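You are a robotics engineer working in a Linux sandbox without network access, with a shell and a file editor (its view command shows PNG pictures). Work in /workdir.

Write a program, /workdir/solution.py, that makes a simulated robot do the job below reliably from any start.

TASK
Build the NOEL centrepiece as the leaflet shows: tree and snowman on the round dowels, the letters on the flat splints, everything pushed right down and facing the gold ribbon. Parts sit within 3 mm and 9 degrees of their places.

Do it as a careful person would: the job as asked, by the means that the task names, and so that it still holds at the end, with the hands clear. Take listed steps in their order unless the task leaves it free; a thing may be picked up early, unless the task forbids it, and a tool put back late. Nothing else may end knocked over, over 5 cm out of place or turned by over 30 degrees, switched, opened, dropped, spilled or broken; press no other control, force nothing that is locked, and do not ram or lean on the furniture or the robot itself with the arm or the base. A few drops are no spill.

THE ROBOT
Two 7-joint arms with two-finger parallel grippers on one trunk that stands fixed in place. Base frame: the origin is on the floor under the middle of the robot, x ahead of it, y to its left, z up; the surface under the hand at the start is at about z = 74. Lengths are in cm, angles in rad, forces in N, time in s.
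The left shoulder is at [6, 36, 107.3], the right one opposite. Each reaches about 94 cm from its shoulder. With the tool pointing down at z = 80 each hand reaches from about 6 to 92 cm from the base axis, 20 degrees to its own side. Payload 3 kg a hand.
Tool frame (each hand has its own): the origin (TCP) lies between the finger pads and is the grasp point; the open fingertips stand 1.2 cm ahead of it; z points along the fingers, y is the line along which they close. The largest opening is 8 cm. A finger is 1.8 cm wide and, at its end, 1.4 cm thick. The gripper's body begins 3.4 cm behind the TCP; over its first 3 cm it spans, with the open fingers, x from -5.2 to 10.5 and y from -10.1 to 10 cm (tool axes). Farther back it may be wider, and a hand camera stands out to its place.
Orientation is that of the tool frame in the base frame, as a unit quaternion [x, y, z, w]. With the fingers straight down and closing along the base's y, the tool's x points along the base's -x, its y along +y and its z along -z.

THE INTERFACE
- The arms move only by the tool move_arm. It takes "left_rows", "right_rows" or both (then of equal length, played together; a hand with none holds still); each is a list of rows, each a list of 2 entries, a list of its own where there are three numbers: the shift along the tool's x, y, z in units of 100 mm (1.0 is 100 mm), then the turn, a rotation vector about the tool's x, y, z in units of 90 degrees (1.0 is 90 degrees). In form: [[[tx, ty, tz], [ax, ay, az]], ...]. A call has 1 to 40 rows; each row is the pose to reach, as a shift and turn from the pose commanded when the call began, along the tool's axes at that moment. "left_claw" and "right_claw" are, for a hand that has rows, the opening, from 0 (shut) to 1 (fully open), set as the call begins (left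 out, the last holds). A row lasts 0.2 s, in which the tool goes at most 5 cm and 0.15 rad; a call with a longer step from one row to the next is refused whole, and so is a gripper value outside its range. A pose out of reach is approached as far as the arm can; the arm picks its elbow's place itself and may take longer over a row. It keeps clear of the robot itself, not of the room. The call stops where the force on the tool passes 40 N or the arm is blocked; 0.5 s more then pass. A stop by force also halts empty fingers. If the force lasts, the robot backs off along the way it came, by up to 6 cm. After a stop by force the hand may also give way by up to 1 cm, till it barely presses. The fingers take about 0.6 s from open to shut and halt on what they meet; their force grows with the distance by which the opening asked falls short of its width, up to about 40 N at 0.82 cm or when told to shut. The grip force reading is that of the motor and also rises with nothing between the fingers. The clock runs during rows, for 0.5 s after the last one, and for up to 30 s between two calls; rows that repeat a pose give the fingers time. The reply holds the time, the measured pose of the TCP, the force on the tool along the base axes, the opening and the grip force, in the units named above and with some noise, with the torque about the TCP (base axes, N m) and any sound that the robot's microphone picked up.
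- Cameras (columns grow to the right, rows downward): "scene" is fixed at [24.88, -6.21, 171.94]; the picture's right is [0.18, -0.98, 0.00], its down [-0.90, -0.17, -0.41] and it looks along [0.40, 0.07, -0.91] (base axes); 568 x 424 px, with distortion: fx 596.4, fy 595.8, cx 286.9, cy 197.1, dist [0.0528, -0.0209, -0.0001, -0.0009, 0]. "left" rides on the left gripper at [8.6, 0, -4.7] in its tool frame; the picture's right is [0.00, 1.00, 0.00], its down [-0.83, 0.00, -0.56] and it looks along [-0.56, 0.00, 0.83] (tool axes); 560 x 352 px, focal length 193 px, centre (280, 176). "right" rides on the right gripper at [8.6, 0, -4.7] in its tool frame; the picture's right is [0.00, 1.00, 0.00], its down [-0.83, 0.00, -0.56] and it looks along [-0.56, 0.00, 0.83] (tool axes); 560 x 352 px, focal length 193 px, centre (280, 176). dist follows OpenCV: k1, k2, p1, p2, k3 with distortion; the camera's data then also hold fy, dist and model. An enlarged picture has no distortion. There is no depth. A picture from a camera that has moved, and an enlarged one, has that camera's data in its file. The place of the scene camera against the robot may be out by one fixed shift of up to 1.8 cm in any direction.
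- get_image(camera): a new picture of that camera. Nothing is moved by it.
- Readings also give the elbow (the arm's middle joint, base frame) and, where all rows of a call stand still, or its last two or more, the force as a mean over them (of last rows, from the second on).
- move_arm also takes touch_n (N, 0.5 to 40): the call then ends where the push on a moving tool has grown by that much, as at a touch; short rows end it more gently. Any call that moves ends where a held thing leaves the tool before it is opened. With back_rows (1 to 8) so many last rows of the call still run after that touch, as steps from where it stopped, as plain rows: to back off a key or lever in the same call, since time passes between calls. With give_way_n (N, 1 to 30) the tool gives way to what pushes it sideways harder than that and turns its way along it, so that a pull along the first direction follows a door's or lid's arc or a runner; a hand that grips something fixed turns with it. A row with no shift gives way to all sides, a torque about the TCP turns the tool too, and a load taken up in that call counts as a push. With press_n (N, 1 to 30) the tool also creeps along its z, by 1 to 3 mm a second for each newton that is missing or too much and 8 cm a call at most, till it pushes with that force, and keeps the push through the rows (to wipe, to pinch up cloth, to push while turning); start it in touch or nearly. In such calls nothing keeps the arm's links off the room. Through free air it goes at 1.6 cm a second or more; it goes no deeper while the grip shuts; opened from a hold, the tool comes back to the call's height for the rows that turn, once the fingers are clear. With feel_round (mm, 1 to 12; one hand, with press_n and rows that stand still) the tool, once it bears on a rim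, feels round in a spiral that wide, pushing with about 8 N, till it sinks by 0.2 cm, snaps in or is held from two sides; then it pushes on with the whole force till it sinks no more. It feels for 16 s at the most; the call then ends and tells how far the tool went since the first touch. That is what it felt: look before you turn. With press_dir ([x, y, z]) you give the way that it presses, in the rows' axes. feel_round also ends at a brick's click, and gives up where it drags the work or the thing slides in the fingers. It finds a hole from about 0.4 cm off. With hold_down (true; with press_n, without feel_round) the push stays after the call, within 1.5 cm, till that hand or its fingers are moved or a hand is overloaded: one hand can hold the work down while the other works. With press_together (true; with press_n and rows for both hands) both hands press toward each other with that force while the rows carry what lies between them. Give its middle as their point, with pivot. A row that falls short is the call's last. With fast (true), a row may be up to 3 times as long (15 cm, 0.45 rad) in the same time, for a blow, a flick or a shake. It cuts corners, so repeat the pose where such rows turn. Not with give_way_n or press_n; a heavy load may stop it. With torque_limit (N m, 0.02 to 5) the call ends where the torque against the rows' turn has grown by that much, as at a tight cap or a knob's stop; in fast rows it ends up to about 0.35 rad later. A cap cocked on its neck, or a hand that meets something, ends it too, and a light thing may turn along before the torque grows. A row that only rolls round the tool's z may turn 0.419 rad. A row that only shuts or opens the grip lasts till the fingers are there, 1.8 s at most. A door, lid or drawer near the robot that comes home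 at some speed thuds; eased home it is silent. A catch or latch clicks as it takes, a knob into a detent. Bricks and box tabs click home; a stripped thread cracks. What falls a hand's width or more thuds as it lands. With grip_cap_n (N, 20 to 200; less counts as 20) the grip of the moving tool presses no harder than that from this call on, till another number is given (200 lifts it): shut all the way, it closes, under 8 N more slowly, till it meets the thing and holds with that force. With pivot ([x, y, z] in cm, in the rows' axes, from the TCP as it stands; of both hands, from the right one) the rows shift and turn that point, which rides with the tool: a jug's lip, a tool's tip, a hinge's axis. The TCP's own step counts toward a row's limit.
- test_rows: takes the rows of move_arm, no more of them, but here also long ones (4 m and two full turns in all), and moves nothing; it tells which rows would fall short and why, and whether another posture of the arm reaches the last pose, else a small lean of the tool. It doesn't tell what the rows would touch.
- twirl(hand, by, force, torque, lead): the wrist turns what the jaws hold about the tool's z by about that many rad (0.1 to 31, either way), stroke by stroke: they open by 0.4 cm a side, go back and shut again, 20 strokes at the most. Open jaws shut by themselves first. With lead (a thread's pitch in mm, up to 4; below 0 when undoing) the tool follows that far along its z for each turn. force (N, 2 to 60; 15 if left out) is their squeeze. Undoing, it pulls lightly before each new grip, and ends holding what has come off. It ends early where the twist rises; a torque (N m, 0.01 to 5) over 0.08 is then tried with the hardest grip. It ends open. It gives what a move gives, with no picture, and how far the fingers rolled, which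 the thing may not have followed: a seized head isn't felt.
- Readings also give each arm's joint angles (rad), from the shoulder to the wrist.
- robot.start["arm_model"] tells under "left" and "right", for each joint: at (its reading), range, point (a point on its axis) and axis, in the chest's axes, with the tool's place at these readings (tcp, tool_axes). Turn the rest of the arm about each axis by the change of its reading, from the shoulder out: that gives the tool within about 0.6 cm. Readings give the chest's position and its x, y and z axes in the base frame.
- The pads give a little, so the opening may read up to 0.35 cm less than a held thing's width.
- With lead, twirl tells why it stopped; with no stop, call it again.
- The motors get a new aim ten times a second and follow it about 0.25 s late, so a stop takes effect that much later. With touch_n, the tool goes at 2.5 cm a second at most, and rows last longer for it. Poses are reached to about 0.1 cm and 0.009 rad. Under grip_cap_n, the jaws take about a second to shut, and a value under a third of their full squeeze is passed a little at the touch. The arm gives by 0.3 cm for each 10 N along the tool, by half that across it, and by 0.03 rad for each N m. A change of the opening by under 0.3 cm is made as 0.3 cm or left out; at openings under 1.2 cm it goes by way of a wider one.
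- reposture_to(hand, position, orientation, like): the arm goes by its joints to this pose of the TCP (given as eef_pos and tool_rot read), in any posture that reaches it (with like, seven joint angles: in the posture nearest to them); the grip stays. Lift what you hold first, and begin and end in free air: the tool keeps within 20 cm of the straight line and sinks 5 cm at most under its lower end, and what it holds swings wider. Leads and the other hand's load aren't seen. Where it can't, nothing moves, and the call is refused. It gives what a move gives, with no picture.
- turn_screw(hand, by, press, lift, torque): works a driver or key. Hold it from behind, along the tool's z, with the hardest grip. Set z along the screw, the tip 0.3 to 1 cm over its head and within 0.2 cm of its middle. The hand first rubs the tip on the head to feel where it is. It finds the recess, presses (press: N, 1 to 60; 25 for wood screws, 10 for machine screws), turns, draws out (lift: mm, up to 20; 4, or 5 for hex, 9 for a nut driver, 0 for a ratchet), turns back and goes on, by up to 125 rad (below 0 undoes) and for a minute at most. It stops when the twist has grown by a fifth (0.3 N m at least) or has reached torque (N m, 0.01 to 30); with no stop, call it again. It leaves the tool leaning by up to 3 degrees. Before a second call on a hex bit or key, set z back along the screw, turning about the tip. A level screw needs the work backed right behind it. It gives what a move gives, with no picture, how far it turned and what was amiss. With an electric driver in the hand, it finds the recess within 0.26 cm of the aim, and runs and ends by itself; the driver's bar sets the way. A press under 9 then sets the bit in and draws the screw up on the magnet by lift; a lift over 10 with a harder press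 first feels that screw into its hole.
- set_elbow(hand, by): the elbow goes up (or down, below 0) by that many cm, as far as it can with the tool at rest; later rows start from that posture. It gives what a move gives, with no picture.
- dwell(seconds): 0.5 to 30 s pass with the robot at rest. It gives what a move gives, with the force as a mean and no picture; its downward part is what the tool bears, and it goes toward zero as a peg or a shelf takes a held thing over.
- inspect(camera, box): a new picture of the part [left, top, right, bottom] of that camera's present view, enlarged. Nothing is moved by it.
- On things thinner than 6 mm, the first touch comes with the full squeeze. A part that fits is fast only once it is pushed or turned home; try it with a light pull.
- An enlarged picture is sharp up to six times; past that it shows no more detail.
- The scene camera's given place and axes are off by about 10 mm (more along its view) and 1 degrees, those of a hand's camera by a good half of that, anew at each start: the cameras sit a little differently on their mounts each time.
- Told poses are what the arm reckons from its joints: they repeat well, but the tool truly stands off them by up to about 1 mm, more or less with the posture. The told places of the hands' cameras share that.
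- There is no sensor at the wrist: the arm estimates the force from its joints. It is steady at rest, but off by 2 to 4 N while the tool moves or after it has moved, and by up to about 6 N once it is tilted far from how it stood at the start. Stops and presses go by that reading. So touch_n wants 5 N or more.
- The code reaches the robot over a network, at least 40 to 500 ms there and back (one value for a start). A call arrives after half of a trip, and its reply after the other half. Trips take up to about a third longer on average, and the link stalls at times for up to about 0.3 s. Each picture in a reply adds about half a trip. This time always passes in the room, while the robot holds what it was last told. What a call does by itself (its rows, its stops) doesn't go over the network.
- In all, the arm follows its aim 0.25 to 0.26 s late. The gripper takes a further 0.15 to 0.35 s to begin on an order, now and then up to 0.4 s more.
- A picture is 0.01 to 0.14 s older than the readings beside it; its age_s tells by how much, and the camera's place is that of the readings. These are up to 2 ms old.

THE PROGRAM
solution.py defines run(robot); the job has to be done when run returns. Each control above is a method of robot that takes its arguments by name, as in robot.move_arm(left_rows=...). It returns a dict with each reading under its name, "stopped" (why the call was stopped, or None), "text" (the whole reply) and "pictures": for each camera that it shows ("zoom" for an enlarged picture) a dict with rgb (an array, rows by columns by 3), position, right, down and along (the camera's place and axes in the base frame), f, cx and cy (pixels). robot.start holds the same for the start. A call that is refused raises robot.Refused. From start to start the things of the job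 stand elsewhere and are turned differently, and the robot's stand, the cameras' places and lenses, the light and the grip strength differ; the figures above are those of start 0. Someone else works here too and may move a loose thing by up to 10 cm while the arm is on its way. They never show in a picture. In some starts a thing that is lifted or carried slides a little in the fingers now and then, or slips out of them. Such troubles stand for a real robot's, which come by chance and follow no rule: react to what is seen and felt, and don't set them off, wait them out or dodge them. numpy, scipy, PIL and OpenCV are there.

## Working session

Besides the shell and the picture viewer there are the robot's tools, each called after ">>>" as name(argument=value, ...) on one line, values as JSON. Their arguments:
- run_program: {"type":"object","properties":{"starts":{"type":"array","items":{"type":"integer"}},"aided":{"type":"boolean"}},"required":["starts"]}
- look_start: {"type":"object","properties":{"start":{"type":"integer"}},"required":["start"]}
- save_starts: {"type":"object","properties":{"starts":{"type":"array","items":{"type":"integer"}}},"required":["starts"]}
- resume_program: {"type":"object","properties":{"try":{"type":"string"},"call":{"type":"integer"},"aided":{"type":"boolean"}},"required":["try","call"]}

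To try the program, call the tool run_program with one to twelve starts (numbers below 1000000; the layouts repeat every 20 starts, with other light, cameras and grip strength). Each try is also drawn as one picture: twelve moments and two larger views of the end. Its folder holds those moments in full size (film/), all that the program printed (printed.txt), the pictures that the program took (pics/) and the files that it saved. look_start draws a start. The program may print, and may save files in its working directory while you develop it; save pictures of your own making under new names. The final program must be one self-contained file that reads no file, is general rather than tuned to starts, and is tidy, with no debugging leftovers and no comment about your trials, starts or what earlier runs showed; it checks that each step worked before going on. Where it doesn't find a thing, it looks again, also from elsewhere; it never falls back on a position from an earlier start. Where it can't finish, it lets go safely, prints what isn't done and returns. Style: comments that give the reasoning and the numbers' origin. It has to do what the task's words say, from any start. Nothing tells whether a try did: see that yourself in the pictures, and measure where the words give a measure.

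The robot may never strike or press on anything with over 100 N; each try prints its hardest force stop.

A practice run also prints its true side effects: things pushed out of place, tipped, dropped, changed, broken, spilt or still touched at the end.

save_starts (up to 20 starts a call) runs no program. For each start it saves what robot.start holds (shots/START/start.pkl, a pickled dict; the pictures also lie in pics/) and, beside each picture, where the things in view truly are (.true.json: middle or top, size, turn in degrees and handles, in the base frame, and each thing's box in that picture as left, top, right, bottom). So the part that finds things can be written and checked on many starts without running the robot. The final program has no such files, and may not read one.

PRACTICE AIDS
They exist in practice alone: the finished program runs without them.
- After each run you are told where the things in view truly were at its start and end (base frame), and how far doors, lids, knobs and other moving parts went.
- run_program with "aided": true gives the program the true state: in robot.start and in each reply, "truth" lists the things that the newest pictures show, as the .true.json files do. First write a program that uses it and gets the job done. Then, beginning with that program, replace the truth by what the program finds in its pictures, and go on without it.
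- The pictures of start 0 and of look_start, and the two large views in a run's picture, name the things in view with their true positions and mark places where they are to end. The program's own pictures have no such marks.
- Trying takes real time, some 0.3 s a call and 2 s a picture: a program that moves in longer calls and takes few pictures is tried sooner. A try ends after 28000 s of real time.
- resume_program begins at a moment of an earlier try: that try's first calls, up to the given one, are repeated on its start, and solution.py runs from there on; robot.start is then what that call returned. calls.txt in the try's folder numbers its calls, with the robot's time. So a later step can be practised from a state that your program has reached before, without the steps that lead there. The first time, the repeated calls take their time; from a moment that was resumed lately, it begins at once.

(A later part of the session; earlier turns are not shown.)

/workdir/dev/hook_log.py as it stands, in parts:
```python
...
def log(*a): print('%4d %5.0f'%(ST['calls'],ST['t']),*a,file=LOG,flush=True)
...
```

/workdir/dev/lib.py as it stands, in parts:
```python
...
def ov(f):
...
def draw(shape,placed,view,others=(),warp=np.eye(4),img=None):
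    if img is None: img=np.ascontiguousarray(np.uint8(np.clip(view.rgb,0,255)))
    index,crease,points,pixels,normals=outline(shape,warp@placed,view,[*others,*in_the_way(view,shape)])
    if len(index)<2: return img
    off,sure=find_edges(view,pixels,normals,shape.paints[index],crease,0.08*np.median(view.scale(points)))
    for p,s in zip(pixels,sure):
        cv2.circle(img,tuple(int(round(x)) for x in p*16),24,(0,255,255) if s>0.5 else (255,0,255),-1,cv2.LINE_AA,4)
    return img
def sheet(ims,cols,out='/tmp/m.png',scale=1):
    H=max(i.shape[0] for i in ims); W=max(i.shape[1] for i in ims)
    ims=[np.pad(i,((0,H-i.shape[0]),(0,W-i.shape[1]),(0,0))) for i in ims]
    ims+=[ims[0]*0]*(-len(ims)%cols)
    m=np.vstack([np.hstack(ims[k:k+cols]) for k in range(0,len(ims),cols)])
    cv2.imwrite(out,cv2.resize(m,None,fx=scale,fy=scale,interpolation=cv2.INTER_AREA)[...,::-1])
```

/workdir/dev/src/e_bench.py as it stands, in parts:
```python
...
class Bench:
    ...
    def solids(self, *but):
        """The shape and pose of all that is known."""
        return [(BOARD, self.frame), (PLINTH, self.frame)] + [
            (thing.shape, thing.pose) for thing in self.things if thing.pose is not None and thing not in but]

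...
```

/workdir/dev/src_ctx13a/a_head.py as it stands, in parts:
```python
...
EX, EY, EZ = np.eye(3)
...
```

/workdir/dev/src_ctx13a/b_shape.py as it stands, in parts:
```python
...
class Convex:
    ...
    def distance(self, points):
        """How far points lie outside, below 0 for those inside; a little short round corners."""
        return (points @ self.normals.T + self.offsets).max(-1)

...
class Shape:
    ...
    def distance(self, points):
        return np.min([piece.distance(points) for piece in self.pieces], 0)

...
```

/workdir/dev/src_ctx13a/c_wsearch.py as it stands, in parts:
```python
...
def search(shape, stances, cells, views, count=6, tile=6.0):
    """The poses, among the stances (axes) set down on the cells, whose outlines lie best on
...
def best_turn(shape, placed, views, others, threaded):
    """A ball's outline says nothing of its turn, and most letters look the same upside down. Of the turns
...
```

```bash
cd /workdir; cat > dev/stat_let.py <<'E'
import glob,re,sys
rows=[]
for f in sorted(glob.glob('/workdir/runs/04[89]_start*/log.txt')+glob.glob('/workdir/runs/05*_start*/log.txt')):
    cur=None
    for l in open(f):
        m=re.search(r"PICK the ([NOEL]) (\w+) cost (\S+) w (\S+) open \S+ at \[(.*?)\] from \[(.*?)\] yaw (\S+) to \[(.*?)\] yaw (\S+) lean \[(.*?)\]",l)
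        if m:
            at=[float(x) for x in m[5].split()]; ln=[float(x) for x in m[10].split()]
            cur=dict(run=f.split('/')[-2],L=m[1],w=float(m[4]),at=at,lean=round((ln[0]**2+ln[1]**2)**.5),h=[],end='?',closes=0); rows.append(cur); continue
        if 'PICK' in l: cur=None
        if cur is None: continue
        if 'close' in l: cur['closes']+=1; cur['h']=[]
        m=re.search(r"hand w (\S+) N (\S+)(?: rel \[(.*?)\])?",l)
        if m: cur['h'].append((float(m[1]),float(m[2]),float(m[3].split()[2]) if m[3] else None))
        if 'MISHAP' in l: cur['end']=l.split('MISHAP')[1].strip()[:34]; cur=None
        elif 'let go' in l: cur['end']='ok'; cur=None
        elif 'PRESENT' in l or 'DROPPED' in l: cur['end']='x'; cur=None
from collections import Counter
for L in 'NOEL':
    R=[r for r in rows if r['L']==L and r['at'][2]>5 and r['h']]
    print(L,Counter(r['end'] for r in R))
    for r in R:
        if L in sys.argv[1] : print('  ',r['run'],r['w'],r['at'],r['lean'],r['closes'],' '.join('%.2f/%.1f/%s'%h for h in r['h'][:4]),r['end'])
E
python3 dev/stat_let.py E; awk '/== BUILD 17/{p=1} p' runs/052_start86/log.txt | grep -v "hand w\|refit\|sink\|MISHAP pick" | cut -c1-200 | head -30
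```

```text
N Counter({'ok': 43, 'x': 3, 'in_hand it is not in the hand': 2, 'set_down stopped in row 8 (right h': 1})
O Counter({'ok': 41, 'x': 4, 'in_hand it is not in the hand': 2})
E Counter({'ok': 38, 'x': 4, 'in_hand it is not in the hand': 3, '': 1})
   048_start49 2.0 [0.0, 1.4, 5.6] 12 1 1.90/1.4/-0.09 1.91/2.6/-0.07 1.98/5.9/0.03 1.98/6.1/0.02 ok
   048_start50 2.0 [0.0, 0.0, 5.6] 12 1 1.89/2.5/0.06 1.89/2.5/0.14 1.92/3.2/0.47 1.92/2.9/0.48 ok
   048_start52 2.0 [0.0, 0.0, 5.6] 12 1 1.94/2.7/-0.04 1.94/3.3/-0.03 
   048_start52 2.0 [0.0, 0.0, 5.6] 12 1 1.94/3.4/0.11 1.94/3.2/0.11 1.87/1.5/0.43 1.87/1.6/0.5 ok
   048_start53 2.0 [0.0, 0.0, 5.6] 0 1 1.94/4.6/0.03 1.89/2.8/0.08 1.94/3.6/0.3 ok
   048_start53 2.0 [0.0, 0.0, 5.6] 12 1 1.90/2.0/0.03 1.95/3.2/0.07 1.97/4.3/0.14 1.97/4.3/0.14 ok
   048_start54 2.0 [0.0, 0.0, 5.6] 0 1 1.97/4.3/0.07 1.97/4.3/0.08 1.91/2.6/0.19 ok
   048_start54 2.0 [0.0, 0.0, 5.6] 12 1 1.91/3.2/0.01 1.94/4.7/0.05 1.91/3.6/0.17 1.88/2.9/0.27 ok
   048_start55 2.0 [0.0, 1.4, 5.6] 0 1 1.97/6.3/0.09 1.97/5.9/0.17 1.91/3.8/0.44 1.91/3.9/0.58 ok
   048_start56 2.0 [0.0, -1.4, 5.9] 24 1 1.93/3.3/-0.0 1.90/1.8/0.03 1.90/2.0/0.41 1.90/2.2/0.41 ok
   049_start58 2.0 [0.0, 1.4, 5.6] 0 1 2.00/5.8/0.05 2.00/6.3/0.05 2.00/6.1/0.07 2.00/6.7/0.07 ok
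   049_start59 2.0 [0.0, 1.4, 5.6] 12 1 1.72/5.1/-0.0 1.76/6.3/0.07 1.92/0.1/None in_hand it is not in the hand
   049_start59 2.0 [0.0, 1.4, 5.6] 12 1 2.00/4.3/-0.05 2.00/3.9/-0.05 2.00/3.7/-0.03 2.00/3.2/0.03 ok
   049_start60 2.0 [0.0, 0.0, 5.6] 0 1 1.93/4.1/-0.02 1.94/4.6/0.01 1.91/3.4/0.1 ok
   049_start60 2.0 [0.0, 0.0, 5.6] 12 1 1.88/3.7/-0.01 1.91/4.0/-0.0 1.88/3.9/0.33 1.90/3.6/0.35 ok
   049_start61 2.0 [0.0, 1.4, 5.6] 12 1 1.92/4.6/-0.01 1.95/6.1/-0.01 1.92/4.3/0.25 1.95/4.3/0.28 ok
   049_start62 2.0 [0.0, 0.0, 5.6] 12 1 1.91/3.0/0.0 1.91/2.9/-0.0 1.91/2.9/0.23 1.93/4.2/0.39 ok
   049_start63 2.0 [0.0, 1.4, 5.6] 0 1 2.00/6.1/-0.02 2.00/6.5/-0.02 1.96/4.6/0.06 1.89/2.3/0.12 ok
   049_start64 2.0 [0.0, 0.0, 5.6] 12 1 1.91/1.2/-0.02 1.91/1.6/-0.02 1.91/2.2/0.04 ok
   049_start64 2.0 [0.0, 0.0, 5.6] 12 1 1.87/2.4/0.06 1.87/2.1/0.06 1.91/2.1/0.32 1.94/3.2/0.35 ok
   050_start65 2.0 [0.0, 1.4, 5.6] 0 1 1.96/5.6/-0.03 1.99/6.7/-0.03 x
   050_start65 2.0 [0.0, 1.4, 5.6] 0 1 1.99/5.9/0.05 1.99/5.9/0.06 1.99/6.3/0.3 1.99/5.8/0.31 ok
   050_start66 2.0 [0.0, 0.0, 5.6] 24 1 1.87/1.0/-0.03 1.87/1.5/0.04 1.87/1.7/0.06 ok
   050_start66 2.0 [0.0, 0.0, 5.6] 12 1 1.95/4.7/0.05 1.95/4.2/0.05 x
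   050_start66 2.0 [0.0, 0.0, 5.6] 12 1 1.93/4.0/0.01 1.93/3.8/0.03 1.89/2.4/0.2 1.91/2.7/0.2 ok
   050_start67 2.0 [0.0, 0.0, 5.6] 24 1 1.89/1.9/-0.0 1.89/1.5/0.06 x
   050_start67 2.0 [0.0, 0.0, 5.6] 24 1 1.89/1.6/0.09 1.89/1.9/0.11 1.92/3.1/0.28 1.89/1.3/0.34 ok
   050_start68 2.0 [0.0, 1.4, 5.6] 0 1 1.99/6.3/0.03 1.96/5.7/0.04 x
   050_start68 2.0 [0.0, 1.4, 5.6] 0 1 1.96/6.6/0.01 1.93/5.6/0.03 1.93/5.4/0.2 1.96/6.2/0.23 ok
   051_start76 2.0 [0.0, -1.4, 5.9] 24 1 1.89/2.8/-0.02 1.89/2.7/0.06 1.86/1.9/0.63 1.86/2.0/0.69 ok
   051_start77 2.0 [0.0, 1.4, 5.6] 0 1 2.00/7.0/0.01 1.96/6.1/0.04 1.92/4.3/0.29 1.92/5.4/0.25 ok
   051_start78 2.0 [0.0, 0.0, 5.6] 12 1 1.94/1.5/-0.06 1.94/2.5/-0.06 1.98/3.3/0.01 1.98/3.2/0.05 ok
   051_start79 2.0 [0.0, 1.4, 5.6] 12 1 1.82/4.7/-0.01 1.88/6.1/0.14 1.85/5.2/0.56 1.77/2.7/0.61 ok
   051_start80 2.0 [0.0, 0.0, 5.6] 0 1 1.91/2.8/0.05 1.95/5.1/0.06 1.89/2.6/0.19 ok
   051_start80 2.0 [0.0, 1.4, 5.6] 0 1 1.99/6.0/0.08 1.99/5.8/0.07 1.95/4.3/0.22 1.91/2.9/0.29 ok
   052_start81 2.0 [0.0, 0.0, 5.6] 12 1 1.88/2.8/0.03 1.88/2.7/0.12 1.88/3.1/0.36 1.88/3.3/0.48 ok
   052_start82 2.0 [0.0, 0.0, 5.6] 12 1 1.95/3.9/0.02 1.95/3.6/0.02 1.95/4.3/0.12 1.95/4.2/0.11 ok
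   052_start83 2.0 [0.0, 1.4, 5.6] 0 1 1.98/6.5/-0.04 1.94/5.9/-0.02 1.98/6.5/0.1 1.98/6.6/0.1 ok
   052_start85 2.0 [0.0, 0.0, 5.6] 12 1 2.00/4.0/0.06 2.00/3.6/0.06 2.00/4.1/0.06 2.00/4.1/0.06 ok
   052_start86 2.0 [0.0, 0.0, 5.6] 24 1 1.89/0.8/0.06 1.80/0.1/None in_hand it is not in the hand
   052_start86 2.0 [0.0, 0.0, 5.6] 12 1 1.94/4.1/0.05 1.96/5.0/0.05 1.94/3.9/0.2 1.94/4.1/0.25 ok
   052_start87 2.0 [0.0, 0.0, 5.6] 12 1 1.90/3.8/0.06 1.92/4.3/0.14 1.87/2.2/0.58 1.90/2.6/0.6 ok
   052_start88 2.0 [0.0, 0.0, 5.6] 12 1 1.95/3.8/0.06 1.98/4.4/0.06 1.95/3.9/0.34 1.95/2.9/0.34 ok
   053_start84 2.0 [0.0, 0.0, 5.6] 12 1 1.84/2.2/0.06 1.87/0.0/None in_hand it is not in the hand
   053_start84 2.0 [0.0, 0.0, 5.6] 0 1 1.94/2.1/0.04 1.94/4.3/0.05 1.90/2.0/0.11 ok
   053_start84 2.0 [0.0, 0.0, 5.6] 12 1 1.87/1.9/-0.02 1.84/0.7/0.07 1.94/4.0/0.32 1.94/4.6/0.33 ok
L Counter({'ok': 41, 'insert it is out of reach': 13, 'x': 4, 'in_hand it is not in the hand': 2})
1047  1198 == BUILD 17 the E
1052  1203 PICK the E right cost 1.45 w 2.0 open 3.4 at [0.  0.  5.6] from [ 35.7 -38.7  77.9] yaw -91 to [ 38.  -39.   74.8] yaw -0 lean [ 0. 24.] rise 0.00 q [-0.07 -0.64 -0.33  2.26 -0.18  1.5  -0.
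1068  1227    close 1.85 True 1.89 0.8
1074  1234   MISHAP in_hand it is not in the hand
1074  1234   MISHAP step it is not in the hand
1110  1271 find: missing [] found [('the E', [35.7, -38.7, 77.9], 0)] cpu 7
1122  1299   study the E (array([ 35.7, -38.6,  77.9]), 'up', array([-0., -0., -1.]), 'yaw 145') [167] sc 0.92 seen 118 d [0.01 0.04 0.03] r [-0.  0. -0.] n5
1123  1299 PICK the E right cost 0.71 w 4.5 open 5.9 at [-0.1  0.   0.5] from [ 35.7 -38.6  77.9] yaw -0 to [ 35.7 -38.6  81. ] yaw -0 lean [ 0. 15.] rise 0.00 q [ 0.17 -0.16 -0.2   2.88 -0.02  0.77  
1131  1312    STOP row 4 (right hand): the held thing left the tool [] [35.81, -38.54, 80.83] [-0.1, -0.8, 3.1]
1136  1317    close 3.65 True 3.66 1.6
1148  1332 PRESENT the E left cost 0.71 w 2.0 open 3.2 at [0.  0.  5.6] from [ 35.7 -38.6  77.9] yaw -90 to [ 42.2 -13.5  77.6] yaw -90 lean [-12.  -0.] rise 0.00 giver z [-0.    0.98 -0.22] taker z [
1156  1348    close 1.50 True 1.77 12.9
1157  1349    STOP row 1 (left hand): the held thing left the tool [] [53.86, 0.03, 104.97] [-1.9, 0.0, -1.6]
1159  1352    withdraw right [(1.55, 4.9, array([0.2, 0. , 0.4])), (5.1, 0.0, array([-2. ,  0.2, -1.5]))]
1165  1363    STOP row 13 (left hand): the held thing left the tool [] [54.27, 20.72, 105.77] [0.7, 1.7, -1.1]
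1166  1365    STOP row 4 (left hand): the held thing left the tool [] [54.1, 24.45, 106.0] [1.5, 1.1, 1.9]
1167  1366    STOP row 4 (left hand): the held thing left the tool [] [54.12, 25.99, 106.18] [-0.5, 1.0, 0.1]
1169  1367 PUT AWAY
1177  1379    let go w 1.67 8.7 F [-0.5  2.   2.3] foot [0.05 0.01 0.06]
1195  1410   study the E (array([ 37.9, -34.1,  77.9]), 'up', array([-0., -0., -1.]), 'yaw 163') [176] sc 0.93 seen 138 d [-0.02 -0.1   0.02] r [-0.1 -0.   0.1] n5
1196  1410 PICK the E right cost 0.56 w 2.0 open 3.4 at [0.  0.1 2.8] from [ 37.9 -34.1  77.9] yaw 90 to [ 37.9 -34.1  81. ] yaw 90 lean [-0.  0.] rise 0.00 q [ 0.12 -0.2   0.03  2.98  0.02  0.36  1.5
1210  1431    close 1.40 True 1.51 4.8
1223  1446    close 1.49 True 1.68 7.4
1242  1467    close 1.58 True 1.63 2.2
1262  1503 PRESENT the E left cost 0.71 w 2.0 open 3.2 at [0.  0.  5.6] from [ 37.4 -34.2  77.9] yaw -90 to [ 42.2 -13.5  77.6] yaw -90 lean [-12.  -0.] rise 0.00 giver z [ 0.    1.   -0.02] taker z [
1265  1513    STOP row 1 (right hand): the held thing left the tool [] [54.09, 4.04, 104.55] [-0.6, 1.6, -0.1]
1270  1519    close 1.14 True 1.29 6.0
1273  1523    withdraw right [(1.29, 5.6, array([-0.4,  1.7, -0.3])), (2.57, 0.0, array([-1.7,  1.4, -2.2]))]
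1280  1538 PUT AWAY
1288  1550    let go w 1.29 5.5 F [-0.3  2.3  1.7] foot [0.   0.09 0.06]
```

```bash
cd /workdir; cat dev/src/c_wsearch.py; ls runs/052_start86/ov | grep -E "^(16[5-9]|17[0-9])"; sed -n 20,60p dev/lib.py
```

```text
# ---------------------------------------------------------------- searching for a shape


def best_views(views, point, count=5):
    """The views that show a point largest."""
    return sorted((v for v in views if v.inside(v.project(point), 15) and v.scale(point) < v.f / 6),
                  key=lambda v: -v.scale(point))[:count]


def turns_about_z(axes, count, span=2 * np.pi):
    return [turn(EZ * span * k / count) @ axes for k in range(count)]


def spiral(count):
    """Directions spread evenly from straight up to straight down, a golden angle apart."""
    heights, bearings = np.linspace(1, -1, count), 2.4 * np.arange(count)
    return np.c_[np.sqrt(1 - heights ** 2)[:, None] * np.c_[np.cos(bearings), np.sin(bearings)], heights]


def resting_sides(shape):
    """The normals of those sides of a shape's hull that have its weight over them."""
    hull, weight = Convex(shape.corners), shape.skin.mean(0)
    feet = weight - hull.normals * (hull.normals @ weight + hull.offsets)[:, None]
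    return hull.normals[hull.distance(feet) < 1e-3]


def stances_on(downs, shape, symmetry):
    """The axes of a shape with any of these directions down, in turns that move its ends by 7 mm."""
    kept, stances = [], []
    for down in downs:
        if all(axes @ down @ other < 0.98 for other in kept for axes in turns_about_z(np.eye(3), symmetry)):
            kept.append(down)
            count = 1 if symmetry > 2 and abs(down[2]) > 0.99 else round(9 * shape.radius)
            stances += turns_about_z(turn(swing(down, -EZ)), count)
    return stances


def painted_cells(paint, cells, views, cell, known):
    """Those ground cells near which most views agree that something of this paint stands, besides the known things."""
    standing = np.zeros(len(cells), bool)
    for height in (0.3, 1.0, 2.0):
        points, votes, seeing = cells + EZ * height, 0, 0
        for view in views:
            sees = view.inside(view.project(points))
            votes = votes + sees * view.paint_maps(paint)[0][view.nearest(points)] / 255
            seeing = seeing + sees
        index = np.flatnonzero((votes > 0.55 * seeing) & (votes > 1.2))
        for shape, placed in known:
            if shape.paint == paint:
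                index = index[shape.distance(apply(inverse(placed), points[index])) > 0.25]
        standing[index] = True
    near = KDTree(cells[standing]).query(cells, distance_upper_bound=5 * cell)[0] if standing.any() else np.inf
    return cells[np.isfinite(near) & np.ones(len(cells), bool)]


def search(shape, stances, cells, views, count=6, tile=6.0):
    """The poses, among the stances (axes) set down on the cells, whose outlines lie best on
    edges of the shape's paint. Within a tile the outline is taken to be the same."""
    found = []
    tiles = np.unique(cells[:, :2] // tile, axis=0, return_inverse=True)[1].ravel()
    for group in (cells[tiles == k] for k in np.unique(tiles)):
        centre = group.mean(0)
        chosen = best_views(views, centre + EZ)
        for axes in stances if len(chosen) > 1 else ():
            placed = shape.set_on(centre, axes)
            body = apply(placed, 0.8 * shape.skin[::max(len(shape.skin) // 12, 1)] + 0.2 * shape.middle)
            scores = []
            for view in chosen:
                index, _, points, _, normals = outline(shape, placed, view)
                keep = np.flatnonzero(shape.paints[index] == list(PAINTS).index(shape.paint))
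                if len(keep) > 10:
                    keep = keep[np.linspace(0, len(keep) - 1, 48).astype(int)]
                    painted, edges = view.paint_maps(shape.paint)
                    directions = np.round(np.arctan2(normals[keep, 1], normals[keep, 0]) * 8 / np.pi).astype(int) % 8
                    shifts = (group - centre)[:, None]
                    scores.append(edges[(directions, *view.nearest(points[keep] + shifts))].mean(1)
                                  * (0.3 + painted[view.nearest(body + shifts)].mean(1) / 255))
            if len(scores) > 1:
                score = np.sum(scores, 0) / (len(scores) + 0.3)
                found.append((score.max(), shifted(placed, group[score.argmax()] - centre)))
    kept = []
    for _, placed in sorted(found, key=lambda entry: -entry[0]):
        if all(np.linalg.norm(apply(placed, shape.middle) - apply(other, shape.middle)) > 0.8
               or gap(placed, other)[1] > 0.7 for other in kept):
            kept.append(placed)
            if len(kept) == count:
                break
    return kept


def best_turn(shape, placed, views, others, threaded):
    """A ball's outline says nothing of its turn, and most letters look the same upside down. Of the turns
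    that keep the outline, this is the one that puts bores, slots, beads and nose on spots of their paints."""
    if shape.paint == "white":
        # Steps of 0.09 rad: upside down, the body has its buttons less than 0.2 rad from where they belong.
        pivot, spins = shape.pieces[0].middle, np.array(turns_about_z(turn(EZ * yaw_of(placed)), 72))
        choices = np.vstack([turn(swing(EZ, up)) @ spins for up in ([EZ] if threaded else spiral(1600))])
    else:
        pivot = shape.middle
        choices = placed[:3, :3] @ [flip for flip in map(turn, (0 * EX, *np.pi * np.eye(3)))
                                    if shape.distance((shape.corners - pivot) @ flip + pivot).max() < 0.1]
    spots = [(paint, middle, normal, 0.35) for paint, middle, normal, _ in shape.marks]
    spots += [("orange", shape.pieces[1].middle, -EX, -0.2)] if shape is HEAD else []
    centre, ups = apply(placed, pivot), choices[:, 2, 2]
    score = 0.15 * len(views) * ((np.abs(ups) if shape is BODY else ups) > 0.995)  # most often it stands
    for view in views:
        scale, eye = view.scale(centre), view.camera[:3, 3]
        front = centre + shape.radius * unit(eye - centre)
        if any(other.hides(apply(inverse(where), eye), apply(inverse(where), front[None]))[0] for other, where in others):
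            continue
        view = view.cut(view.project(centre[None]), 6 * scale)[0]
        fine, coarse = view.colours(0.05 * scale), view.colours(0.4 * scale)
        contrast = np.clip(np.linalg.norm(fine - coarse, axis=2) / (coarse.max(2) + 0.1) / 0.3 - 0.2, 0, 1)
        contrast *= fine.min(2) < coarse.min(2)
        for paint, middle, normal, facing in spots:
            shown = cv2.GaussianBlur(likeness(fine, list(PAINTS).index(paint)) * contrast, (0, 0), 0.15 * scale)
            sees = choices @ normal @ unit(eye - centre) > facing
            score = score + sees * (2 * shown[view.nearest(centre + choices @ (middle - pivot))] - 0.15)
    return pose(centre, choices[score.argmax()]) @ pose(-pivot)
165_hand_E.jpg
165_hand_E.pkl
166_find.pkl
167_study_E.jpg
167_study_E.pkl
168_refit_E.jpg
168_refit_E.pkl
169_refit_E.jpg
169_refit_E.pkl
170_hand_E.jpg
170_hand_E.pkl
171_hand_E.jpg
171_hand_E.pkl
172_hand_E.jpg
172_hand_E.pkl
173_hand_E.jpg
173_hand_E.pkl
174_hand_E.jpg
174_hand_E.pkl
175_hand_E.jpg
175_hand_E.pkl
176_study_E.jpg
176_study_E.pkl
177_refit_E.jpg
177_refit_E.pkl
178_refit_E.jpg
178_refit_E.pkl
179_hand_E.jpg
179_hand_E.pkl
    d=pickle.load(open(f,'rb')); b=Bench(d['frame']); T={t.name:t for t in b.things}
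    if 'others' in d:
        for n,p in d['others']: T[n].pose=p
        d['part']=T[d['thing']]
    else:
        for t,p in zip(b.things,d['poses']): t.pose=p
        for t,p in zip(b.parts,d['done']): t.done=p
    d['views']=[view_of(v) for v in d['views']]; d['bench']=b; d['T']=T
    return d
def draw(shape,placed,view,others=(),warp=np.eye(4),img=None):
    if img is None: img=np.ascontiguousarray(np.uint8(np.clip(view.rgb,0,255)))
    index,crease,points,pixels,normals=outline(shape,warp@placed,view,[*others,*in_the_way(view,shape)])
    if len(index)<2: return img
    off,sure=find_edges(view,pixels,normals,shape.paints[index],crease,0.08*np.median(view.scale(points)))
    for p,s in zip(pixels,sure):
        cv2.circle(img,tuple(int(round(x)) for x in p*16),24,(0,255,255) if s>0.5 else (255,0,255),-1,cv2.LINE_AA,4)
    return img
def sheet(ims,cols,out='/tmp/m.png',scale=1):
    H=max(i.shape[0] for i in ims); W=max(i.shape[1] for i in ims)
    ims=[np.pad(i,((0,H-i.shape[0]),(0,W-i.shape[1]),(0,0))) for i in ims]
    ims+=[ims[0]*0]*(-len(ims)%cols)
    m=np.vstack([np.hstack(ims[k:k+cols]) for k in range(0,len(ims),cols)])
    cv2.imwrite(out,cv2.resize(m,None,fx=scale,fy=scale,interpolation=cv2.INTER_AREA)[...,::-1])
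```

View /workdir/runs/052_start86/ov/167_study_E.jpg

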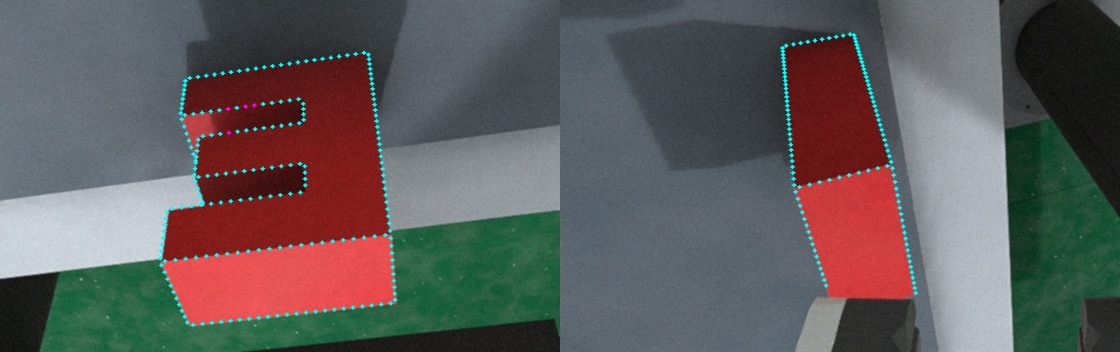

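```bash
cd /workdir/dev; cat > t.py <<'E'
from lib import *
d=ov('/workdir/runs/052_start86/ov/167_study_E.pkl'); b=d['bench']; p=d['part']; V=d['views']; X=d['X']
print(X, d['guess'], len(V), p.shape.marks)
sheet([draw(p.shape,X,v) for v in V],2)
shape=p.shape
print([np.round(f,2).diagonal() for f in map(turn,(0*EX,*np.pi*np.eye(3))) if shape.distance((shape.corners-shape.middle)@f+shape.middle).max()<0.1])
print(best_turn(shape,X,V,b.solids(p),False))
for v in V: print(best_turn(shape,X,[v],b.solids(p),False)[2,2])
f=ov('/workdir/runs/052_start86/ov/166_find.pkl'); print(f['T']['the E'].pose)
E
python3 t.py; grep -n "LETTER_E" -A3 src/b_yparts.py | head -20; grep -n "def letter_shape\|def foam_letter" -A14 src/b_yparts.py
```

```text
[[ -1.     -0.004   0.     35.737]
 [  0.004  -1.      0.001 -38.63 ]
 [  0.      0.001   1.     74.833]
 [  0.      0.      0.      1.   ]] [[ -1.     -0.003   0.     35.726]
 [  0.003  -1.      0.    -38.663]
 [  0.      0.      1.     74.803]
 [  0.      0.      0.      1.   ]] 4 [('dark', array([0.  , 0.  , 0.05]), array([-0., -0., -1.]), 0.18)]
[array([1., 1., 1.]), array([ 1., -1., -1.]), array([-1.,  1., -1.]), array([-1., -1.,  1.])]
[[ -1.      0.004  -0.     35.738]
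 [  0.004   1.     -0.001 -38.625]
 [  0.     -0.001  -1.     81.033]
 [  0.      0.      0.      1.   ]]
0.9999996738097202
0.9999996738097202
0.9999996738097202
-0.9999996738097202
[[ -1.     -0.003   0.     35.726]
 [  0.003  -1.      0.    -38.663]
 [  0.      0.      1.     74.803]
 [  0.      0.      0.      1.   ]]
62:LETTER_E = letter_shape([bar(-2.25, -0.65, 0, 6.2), bar(-0.65, 2.25, 0, 1.5), bar(-0.65, 1.75, 2.4, 3.8),
63-                         bar(-0.65, 2.25, 4.7, 6.2)])
64-LETTER_L = letter_shape([bar(-2.2, -0.6, 0, 6.2), bar(-0.6, 2.2, 0, 1.5)])
65-
10:def letter_shape(outlines):
11-    return Shape([("red", prism(outline, 2.0)) for outline in outlines], [("dark", EZ * 0.05, -EZ, 0.18)])
12-
13-
14-def letter_o():
15-    corner = [(1.15 + 1.4 * np.cos(a), 1.7 + 1.4 * np.sin(a)) for a in np.radians((0, 30, 60, 90))]
16-    quarters = list(itertools.product((-1, 1), repeat=2))
17-    sides = [[(s * u, 3.1 + t * v) for u, v in [*corner, (1.05, 3.1)] for t in (-1, 1)] for s in (-1, 1)]
18-    ends = [bar(-1.15, 1.15, 0, 1.5), bar(-1.15, 1.15, 4.7, 6.2)]
19-    fillets = [[(s * u, 3.1 + t * v) for u, v in ((1.05, 1.6), (0.6, 1.6), (1.05, 1.15))] for s, t in quarters]
20-    return letter_shape(sides + ends + fillets)
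21-
22-
23-def tier_shape(radius, top):
24-    return Shape([("green", lathe([(radius, 0), (radius, 0.72), (top, 1.93)]))],
```

View /tmp/m.png

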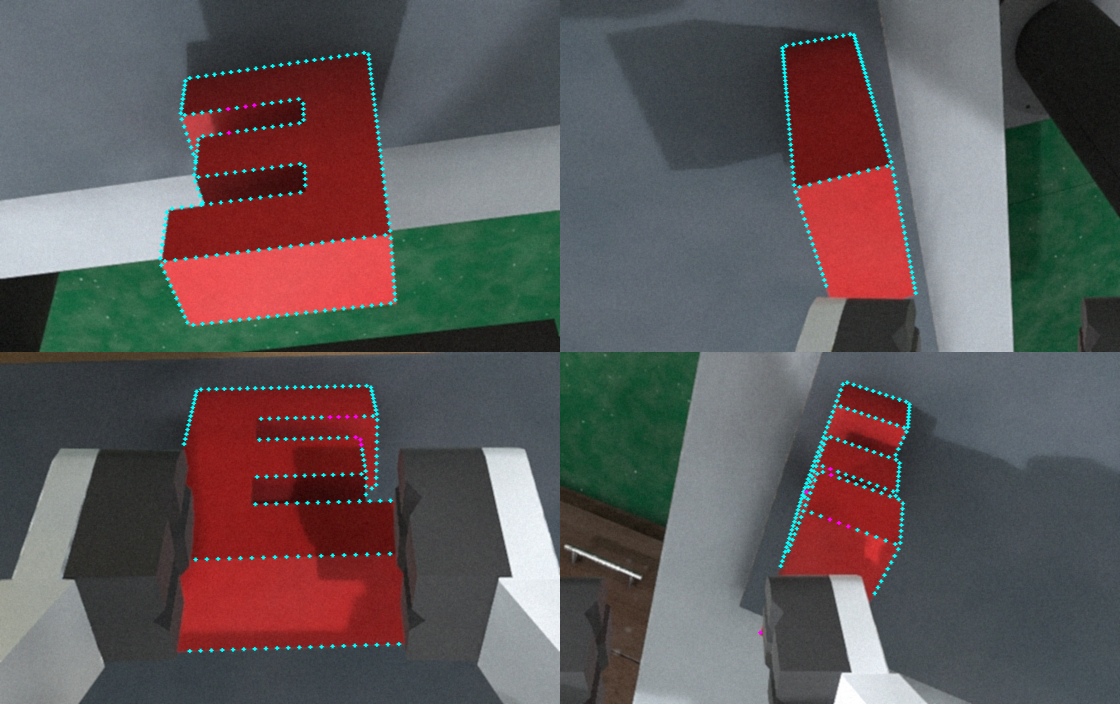

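```bash
cd /workdir/dev; cat src/c_view.py | sed -n 1,135p; grep -n "def hides" -A16 src/b_shape.py; cat src/d_hand.py | head -40
```

```text
# ---------------------------------------------------------------- pictures


class View:
    """A hand camera's picture with the camera's pose."""

    def __init__(self, data, arm):
        told = pose(data["position"], np.array([data["right"], data["down"], data["along"]]).T)
        self.tool = squared(told @ inverse(MOUNT))
        self.camera = self.tool @ arm.mount
        self.f, self.middle = data["f"], np.array([data["cx"], data["cy"]])
        self.rgb = data["rgb"]
        self.height, self.width = self.rgb.shape[:2]
        self.opening, self.load, self.gains = arm.width, arm.load, arm.gains
        self.maps = {}  # of one paint at a time, as they are big

    def project(self, points):
        seen = (np.asarray(points) - self.camera[:3, 3]) @ self.camera[:3, :3]
        return self.f * seen[..., :2] / np.maximum(seen[..., 2:], 0.5) + self.middle

    def scale(self, points):
        """Pixels per cm at points."""
        return self.f / np.maximum((points - self.camera[:3, 3]) @ self.camera[:3, 2], 0.5)

    def inside(self, pixels, border=1):
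        return ((pixels >= border) & (pixels <= (self.width - 1 - border, self.height - 1 - border))).all(-1)

    def cut(self, pixels, margin):
        """The part of this view round some pixels, and its corner in the whole."""
        low, high = (np.clip(bound, 0, (self.width - 1, self.height - 1)).astype(int)
                     for bound in (pixels.min(0) - margin, pixels.max(0) + margin))
        part = copy.copy(self)
        part.rgb, part.middle = self.rgb[low[1]:high[1] + 1, low[0]:high[0] + 1], self.middle - low
        part.height, part.width = part.rgb.shape[:2]
        return part, low

    def colours(self, blur):
        """The picture with the plinth's white as (1, 1, 1), blurred by that many pixels."""
        return cv2.GaussianBlur(cv2.transform(np.float32(self.rgb), np.diag(self.gains)), (0, 0), max(blur, 0.7))

    def paint_maps(self, paint):
        """Where the paint shows, and where its edges run for each of eight directions of their
        normals. These are smeared by 3 pixels, about a cell of the search."""
        if paint not in self.maps:
            colours = self.colours(1)
            painted = likeness(colours, list(PAINTS).index(paint))
            dx, dy = (cv2.Sobel(colours, -1, *order, scale=0.25) for order in ((1, 0), (0, 1)))
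            xx, xy, yy = (dx * dx).sum(2), (dx * dy).sum(2), (dy * dy).sum(2)
            contrast = np.sqrt(xx + yy) / (colours.max(2) + 0.15)
            strength = contrast / (contrast + 0.06) * (contrast > 0.025) * cv2.dilate(painted, np.ones((5, 5)))
            direction = np.arctan2(2 * xy, xx - yy)  # twice the normal's angle
            edges = (strength * np.maximum(np.cos(direction - k * np.pi / 4), 0) ** 2 for k in range(8))
            edges = [cv2.blur(cv2.dilate(np.uint8(255 * edge), np.ones((5, 5))), (7, 7)) for edge in edges]
            self.maps = {paint: (np.uint8(255 * painted), np.array(edges))}
        return self.maps[paint]

    def nearest(self, points):
        """Row and column indexes of the pixels that show the points."""
        pixels = (self.project(points) + 0.5).astype(np.int32)
        return np.clip(pixels[..., 1], 0, self.height - 1), np.clip(pixels[..., 0], 0, self.width - 1)


def sample(image, pixels):
    """Bilinear lookup of an array of pixel places."""
    flat = np.asarray(pixels, np.float32).reshape(-1, 2)
    padded = np.pad(flat, ((0, -len(flat) % 1024), (0, 0))).reshape(-1, 1024, 2)
    values = cv2.remap(image, padded, None, cv2.INTER_LINEAR, borderMode=cv2.BORDER_REPLICATE)
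    return values.reshape(-1, *image.shape[2:])[:len(flat)].reshape(*pixels.shape[:-1], *image.shape[2:])


def stitch(quarters):
    """One picture from four. Each has its own exposure, so they are evened out at the seams."""
    def beside(left, right):
        ratio = np.median((right[:, 0].sum(1) + 1) / (left[:, -1].sum(1) + 1)) ** 0.5
        return np.hstack([left * ratio, right / ratio]).astype(np.float32)

    upper, lower = (beside(*pair).swapaxes(0, 1) for pair in np.float32(quarters).reshape(2, 2, *quarters[0].shape))
    whole = beside(upper, lower).swapaxes(0, 1)
    return np.ascontiguousarray(whole.clip(0, 255).round(), np.uint8)


def likeness(colours, paints):
    """From 0 to 1, how well colours fit paints (indexes into PAINTS)."""
    logs = np.log(colours + 0.03)
    traits = np.stack([logs[..., 0] - logs[..., 1], logs[..., 2] - logs[..., 1], colours.max(-1)], -1)
    margin = np.minimum(traits - PAINT_BOXES[paints, 0], PAINT_BOXES[paints, 1] - traits)
    return np.clip(1 + margin / np.float32((0.15, 0.15, 0.1)), 0, 1).prod(-1)


# ---------------------------------------------------------------- fitting a shape to pictures


def outline(shape, placed, view, others=()):
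    """The edge samples of a shape that a view shows: their indexes, which are creases, their
    places, pixels and outward normals in the picture. Others are (shape, pose) pairs that may hide it."""
    eye = view.camera[:3, 3]
    index, crease = shape.visible(apply(np.linalg.inv(placed), eye))
    points = apply(placed, shape.points[index])
    pixels = view.project(points)
    keep = view.inside(pixels, 4)
    middle = apply(placed, shape.middle) - eye
    for other, where in others:
        apart = np.linalg.norm(np.cross(unit(middle), apply(where, other.middle) - eye))
        if apart < shape.radius + other.radius:
            back = inverse(where)
            keep &= ~other.hides(apply(back, eye), apply(back @ placed, shape.lifted[index]))
    index, crease, points, pixels = index[keep], crease[keep], points[keep], pixels[keep]
    along = view.project(points + 0.01 * shape.tangents[index] @ placed[:3, :3].T) - pixels
    normals = along[:, ::-1] * (1, -1) / np.maximum(np.linalg.norm(along, axis=1), 1e-9)[:, None]
    out = view.project(points + 0.01 * shape.outward[index] @ placed[:3, :3].T) - pixels
    return index, crease, points, pixels, normals * np.where(np.sum(out * normals, 1) < 0, -1, 1)[:, None]


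def find_edges(view, pixels, normals, paints, crease, reach):
    """For each sample, the offset in pixels to the best edge within reach (pixels) along its
    normal that has the sample's paint on its inner side, and how sure that edge is (0 to 1)."""
    step = max(reach / 8, 0.75)
    count = max(int(np.ceil(reach / step)), 3)
    lines = pixels[:, None] + normals[:, None] * step * np.arange(-count - 4, count + 5)[:, None]
    aside = (normals[:, ::-1] * (1, -1))[:, None] * 1.5 * step
    part, corner = view.cut(pixels, (count + 9) * step)
    strips = sample(part.colours(0.8 * step), np.stack([lines - aside, lines, lines + aside]) - corner)
    colours = strips.mean(0)
    fits = likeness(colours, paints[:, None])
    slope = np.linalg.norm(colours[:, 4:-2] - colours[:, 2:-4], axis=2)
    before, peak, after = slope[:, :-2], slope[:, 1:-1], slope[:, 2:]
    inner, outer = np.maximum(fits[:, :-8], fits[:, 2:-6]), fits[:, 8:]
    grain = 1.3 * np.percentile(np.linalg.norm(strips[0] - strips[2], axis=2), 25)  # along an edge, little else changes
    contrast = np.maximum(peak - grain, 0) / (colours[:, 4:-4].max(2) + 0.15)
    sure = np.clip((contrast - 0.005) / 0.035, 0, 1) * inner * ((peak >= before) & (peak > after))
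    sure *= np.where(crease[:, None], outer, 1)
    places = np.arange(-count, count + 1)
    merit = sure * np.minimum(contrast, 0.3) ** 0.5 * np.where(crease[:, None], 1, 1 - 0.6 * outer)
    best = np.argmax(merit * np.exp(-(places / count) ** 2), 1)
    before, peak, after, sure = (a[np.arange(len(best)), best] for a in (before, peak, after, sure))
46:    def hides(self, eye, points):
47-        """Which points have this piece between themselves and the eye."""
48-        rays = points - eye
49-        hidden = np.sum(np.cross(rays, self.middle - eye) ** 2, 1) < self.radius ** 2 * np.sum(rays ** 2, 1)
50-        if hidden.any():
51-            slope = rays[hidden] @ self.normals.T + 1e-12
52-            crossing = -(self.normals @ eye + self.offsets) / slope
53-            enter = np.where(slope < 0, crossing, 0).max(1, initial=0)
54-            hidden[hidden] = enter < np.where(slope > 0, crossing, 1).min(1, initial=1)
55-        return hidden
56-
57-    def edges(self, spacing):
58-        """Rows of (point, tangent, one face's normal, the other's, length) along the edges."""
59-        hull, rows = self.hull, []
60-        for face, corner in np.argwhere(hull.neighbors > np.arange(len(hull.neighbors))[:, None]):
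61-            first, second = hull.equations[[face, hull.neighbors[face, corner]], :3]
62-            if first @ second < 0.99999:
--
134:    def hides(self, eye, points):
135-        return np.any([piece.hides(eye, points) for piece in self.pieces], 0)
136-
137-    def visible(self, eye):
138-        """The samples that show as edges from the eye, and which of them are creases, not outline."""
139-        rays = eye - self.points
140-        rays /= np.linalg.norm(rays, axis=1)[:, None]
141-        first, second = np.sum(rays * self.first, 1), np.sum(rays * self.second, 1)
142-        crease = (first > 0.1) & (second > 0.1) & self.sharp
143-        shown = np.where(self.marked, first > 0.4, crease | (first * second < 0))
144-        index = np.flatnonzero(shown & (np.abs(np.sum(rays * self.tangents, 1)) < 0.93))
145-        index = index[~self.hides(eye, self.lifted[index])]
146-        return index, crease[index]
# ---------------------------------------------------------------- room for the hand

# One finger in the tool frame, its pad's face on y = 0: the tip, then the shank that flares out behind.
FINGER = Shape([("white", box((-0.92, -0.03, -0.9), (0.92, 1.48, 1.2))),
                ("white", np.vstack([box((-0.95, 0.6, -0.9), (0.95, 1.48, -0.89)),
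                                     box((-1.1, 1.6, -3.6), (1.1, 2.8, -2.3))]))], spacing=0.15)
PAD_MIDDLE = 0.3  # ahead of the TCP
# The rest of the hand as it shows in the other hand's camera, grown by 2 mm: the palm's front and
# back, the box beside it, the camera's stalk, the camera and the wrist.
HAND_SKIN = np.vstack([Convex(corners).skin(spacing) for corners, spacing in (
    (box((-2.5, -10.4, -6), (2.5, 10.4, -3.2)), 0.5), (box((-3.2, -10.4, -11), (3.2, 10.4, -5.8)), 0.7),
    (box((-5.4, -1.8, -8.2), (-2.5, 1.8, -4.4)), 0.5), (box((2, -0.9, -9.2), (8, 0.9, -4.8)), 0.5),
    (box((7.1, -2, -8.2), (11.5, 2, -3.4)), 0.5), (lathe([(5.7, -10.8), (7, -28)], 16), 1.0))])


def in_the_way(view, shape):
    """What the hand puts between its camera and a shape: its fingers and what they hold."""
    things = [(FINGER, pose(EY * side * view.opening / 2, turn(EZ * np.pi * (side < 0)))) for side in (1, -1)]
    if view.load and view.load.part.shape is not shape:
        things.append((view.load.part.shape, view.load.pose))
    return [(thing, view.tool @ where) for thing, where in things]


def finger_points(*openings):
    """Points all over the fingers, at each of the openings."""
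    return np.vstack([(FINGER.skin + EY * opening / 2) * (1, side, 1) for side in (1, -1) for opening in openings])


def hand_points(*openings):
    return np.vstack([HAND_SKIN, finger_points(*openings)])


class Relief:
    """How high things stand over each cell of the table. The hand always comes and leaves straight
    down and up, so what is clear of this relief is clear on the way, too."""
    CELL, CORNER, SIZE = 0.125, np.array([10.0, -70.0]), np.array([880, 1120])

    def __init__(self, things, floor):
        heights = np.full(self.SIZE, floor, np.float32)
        for shape, placed in things:
```

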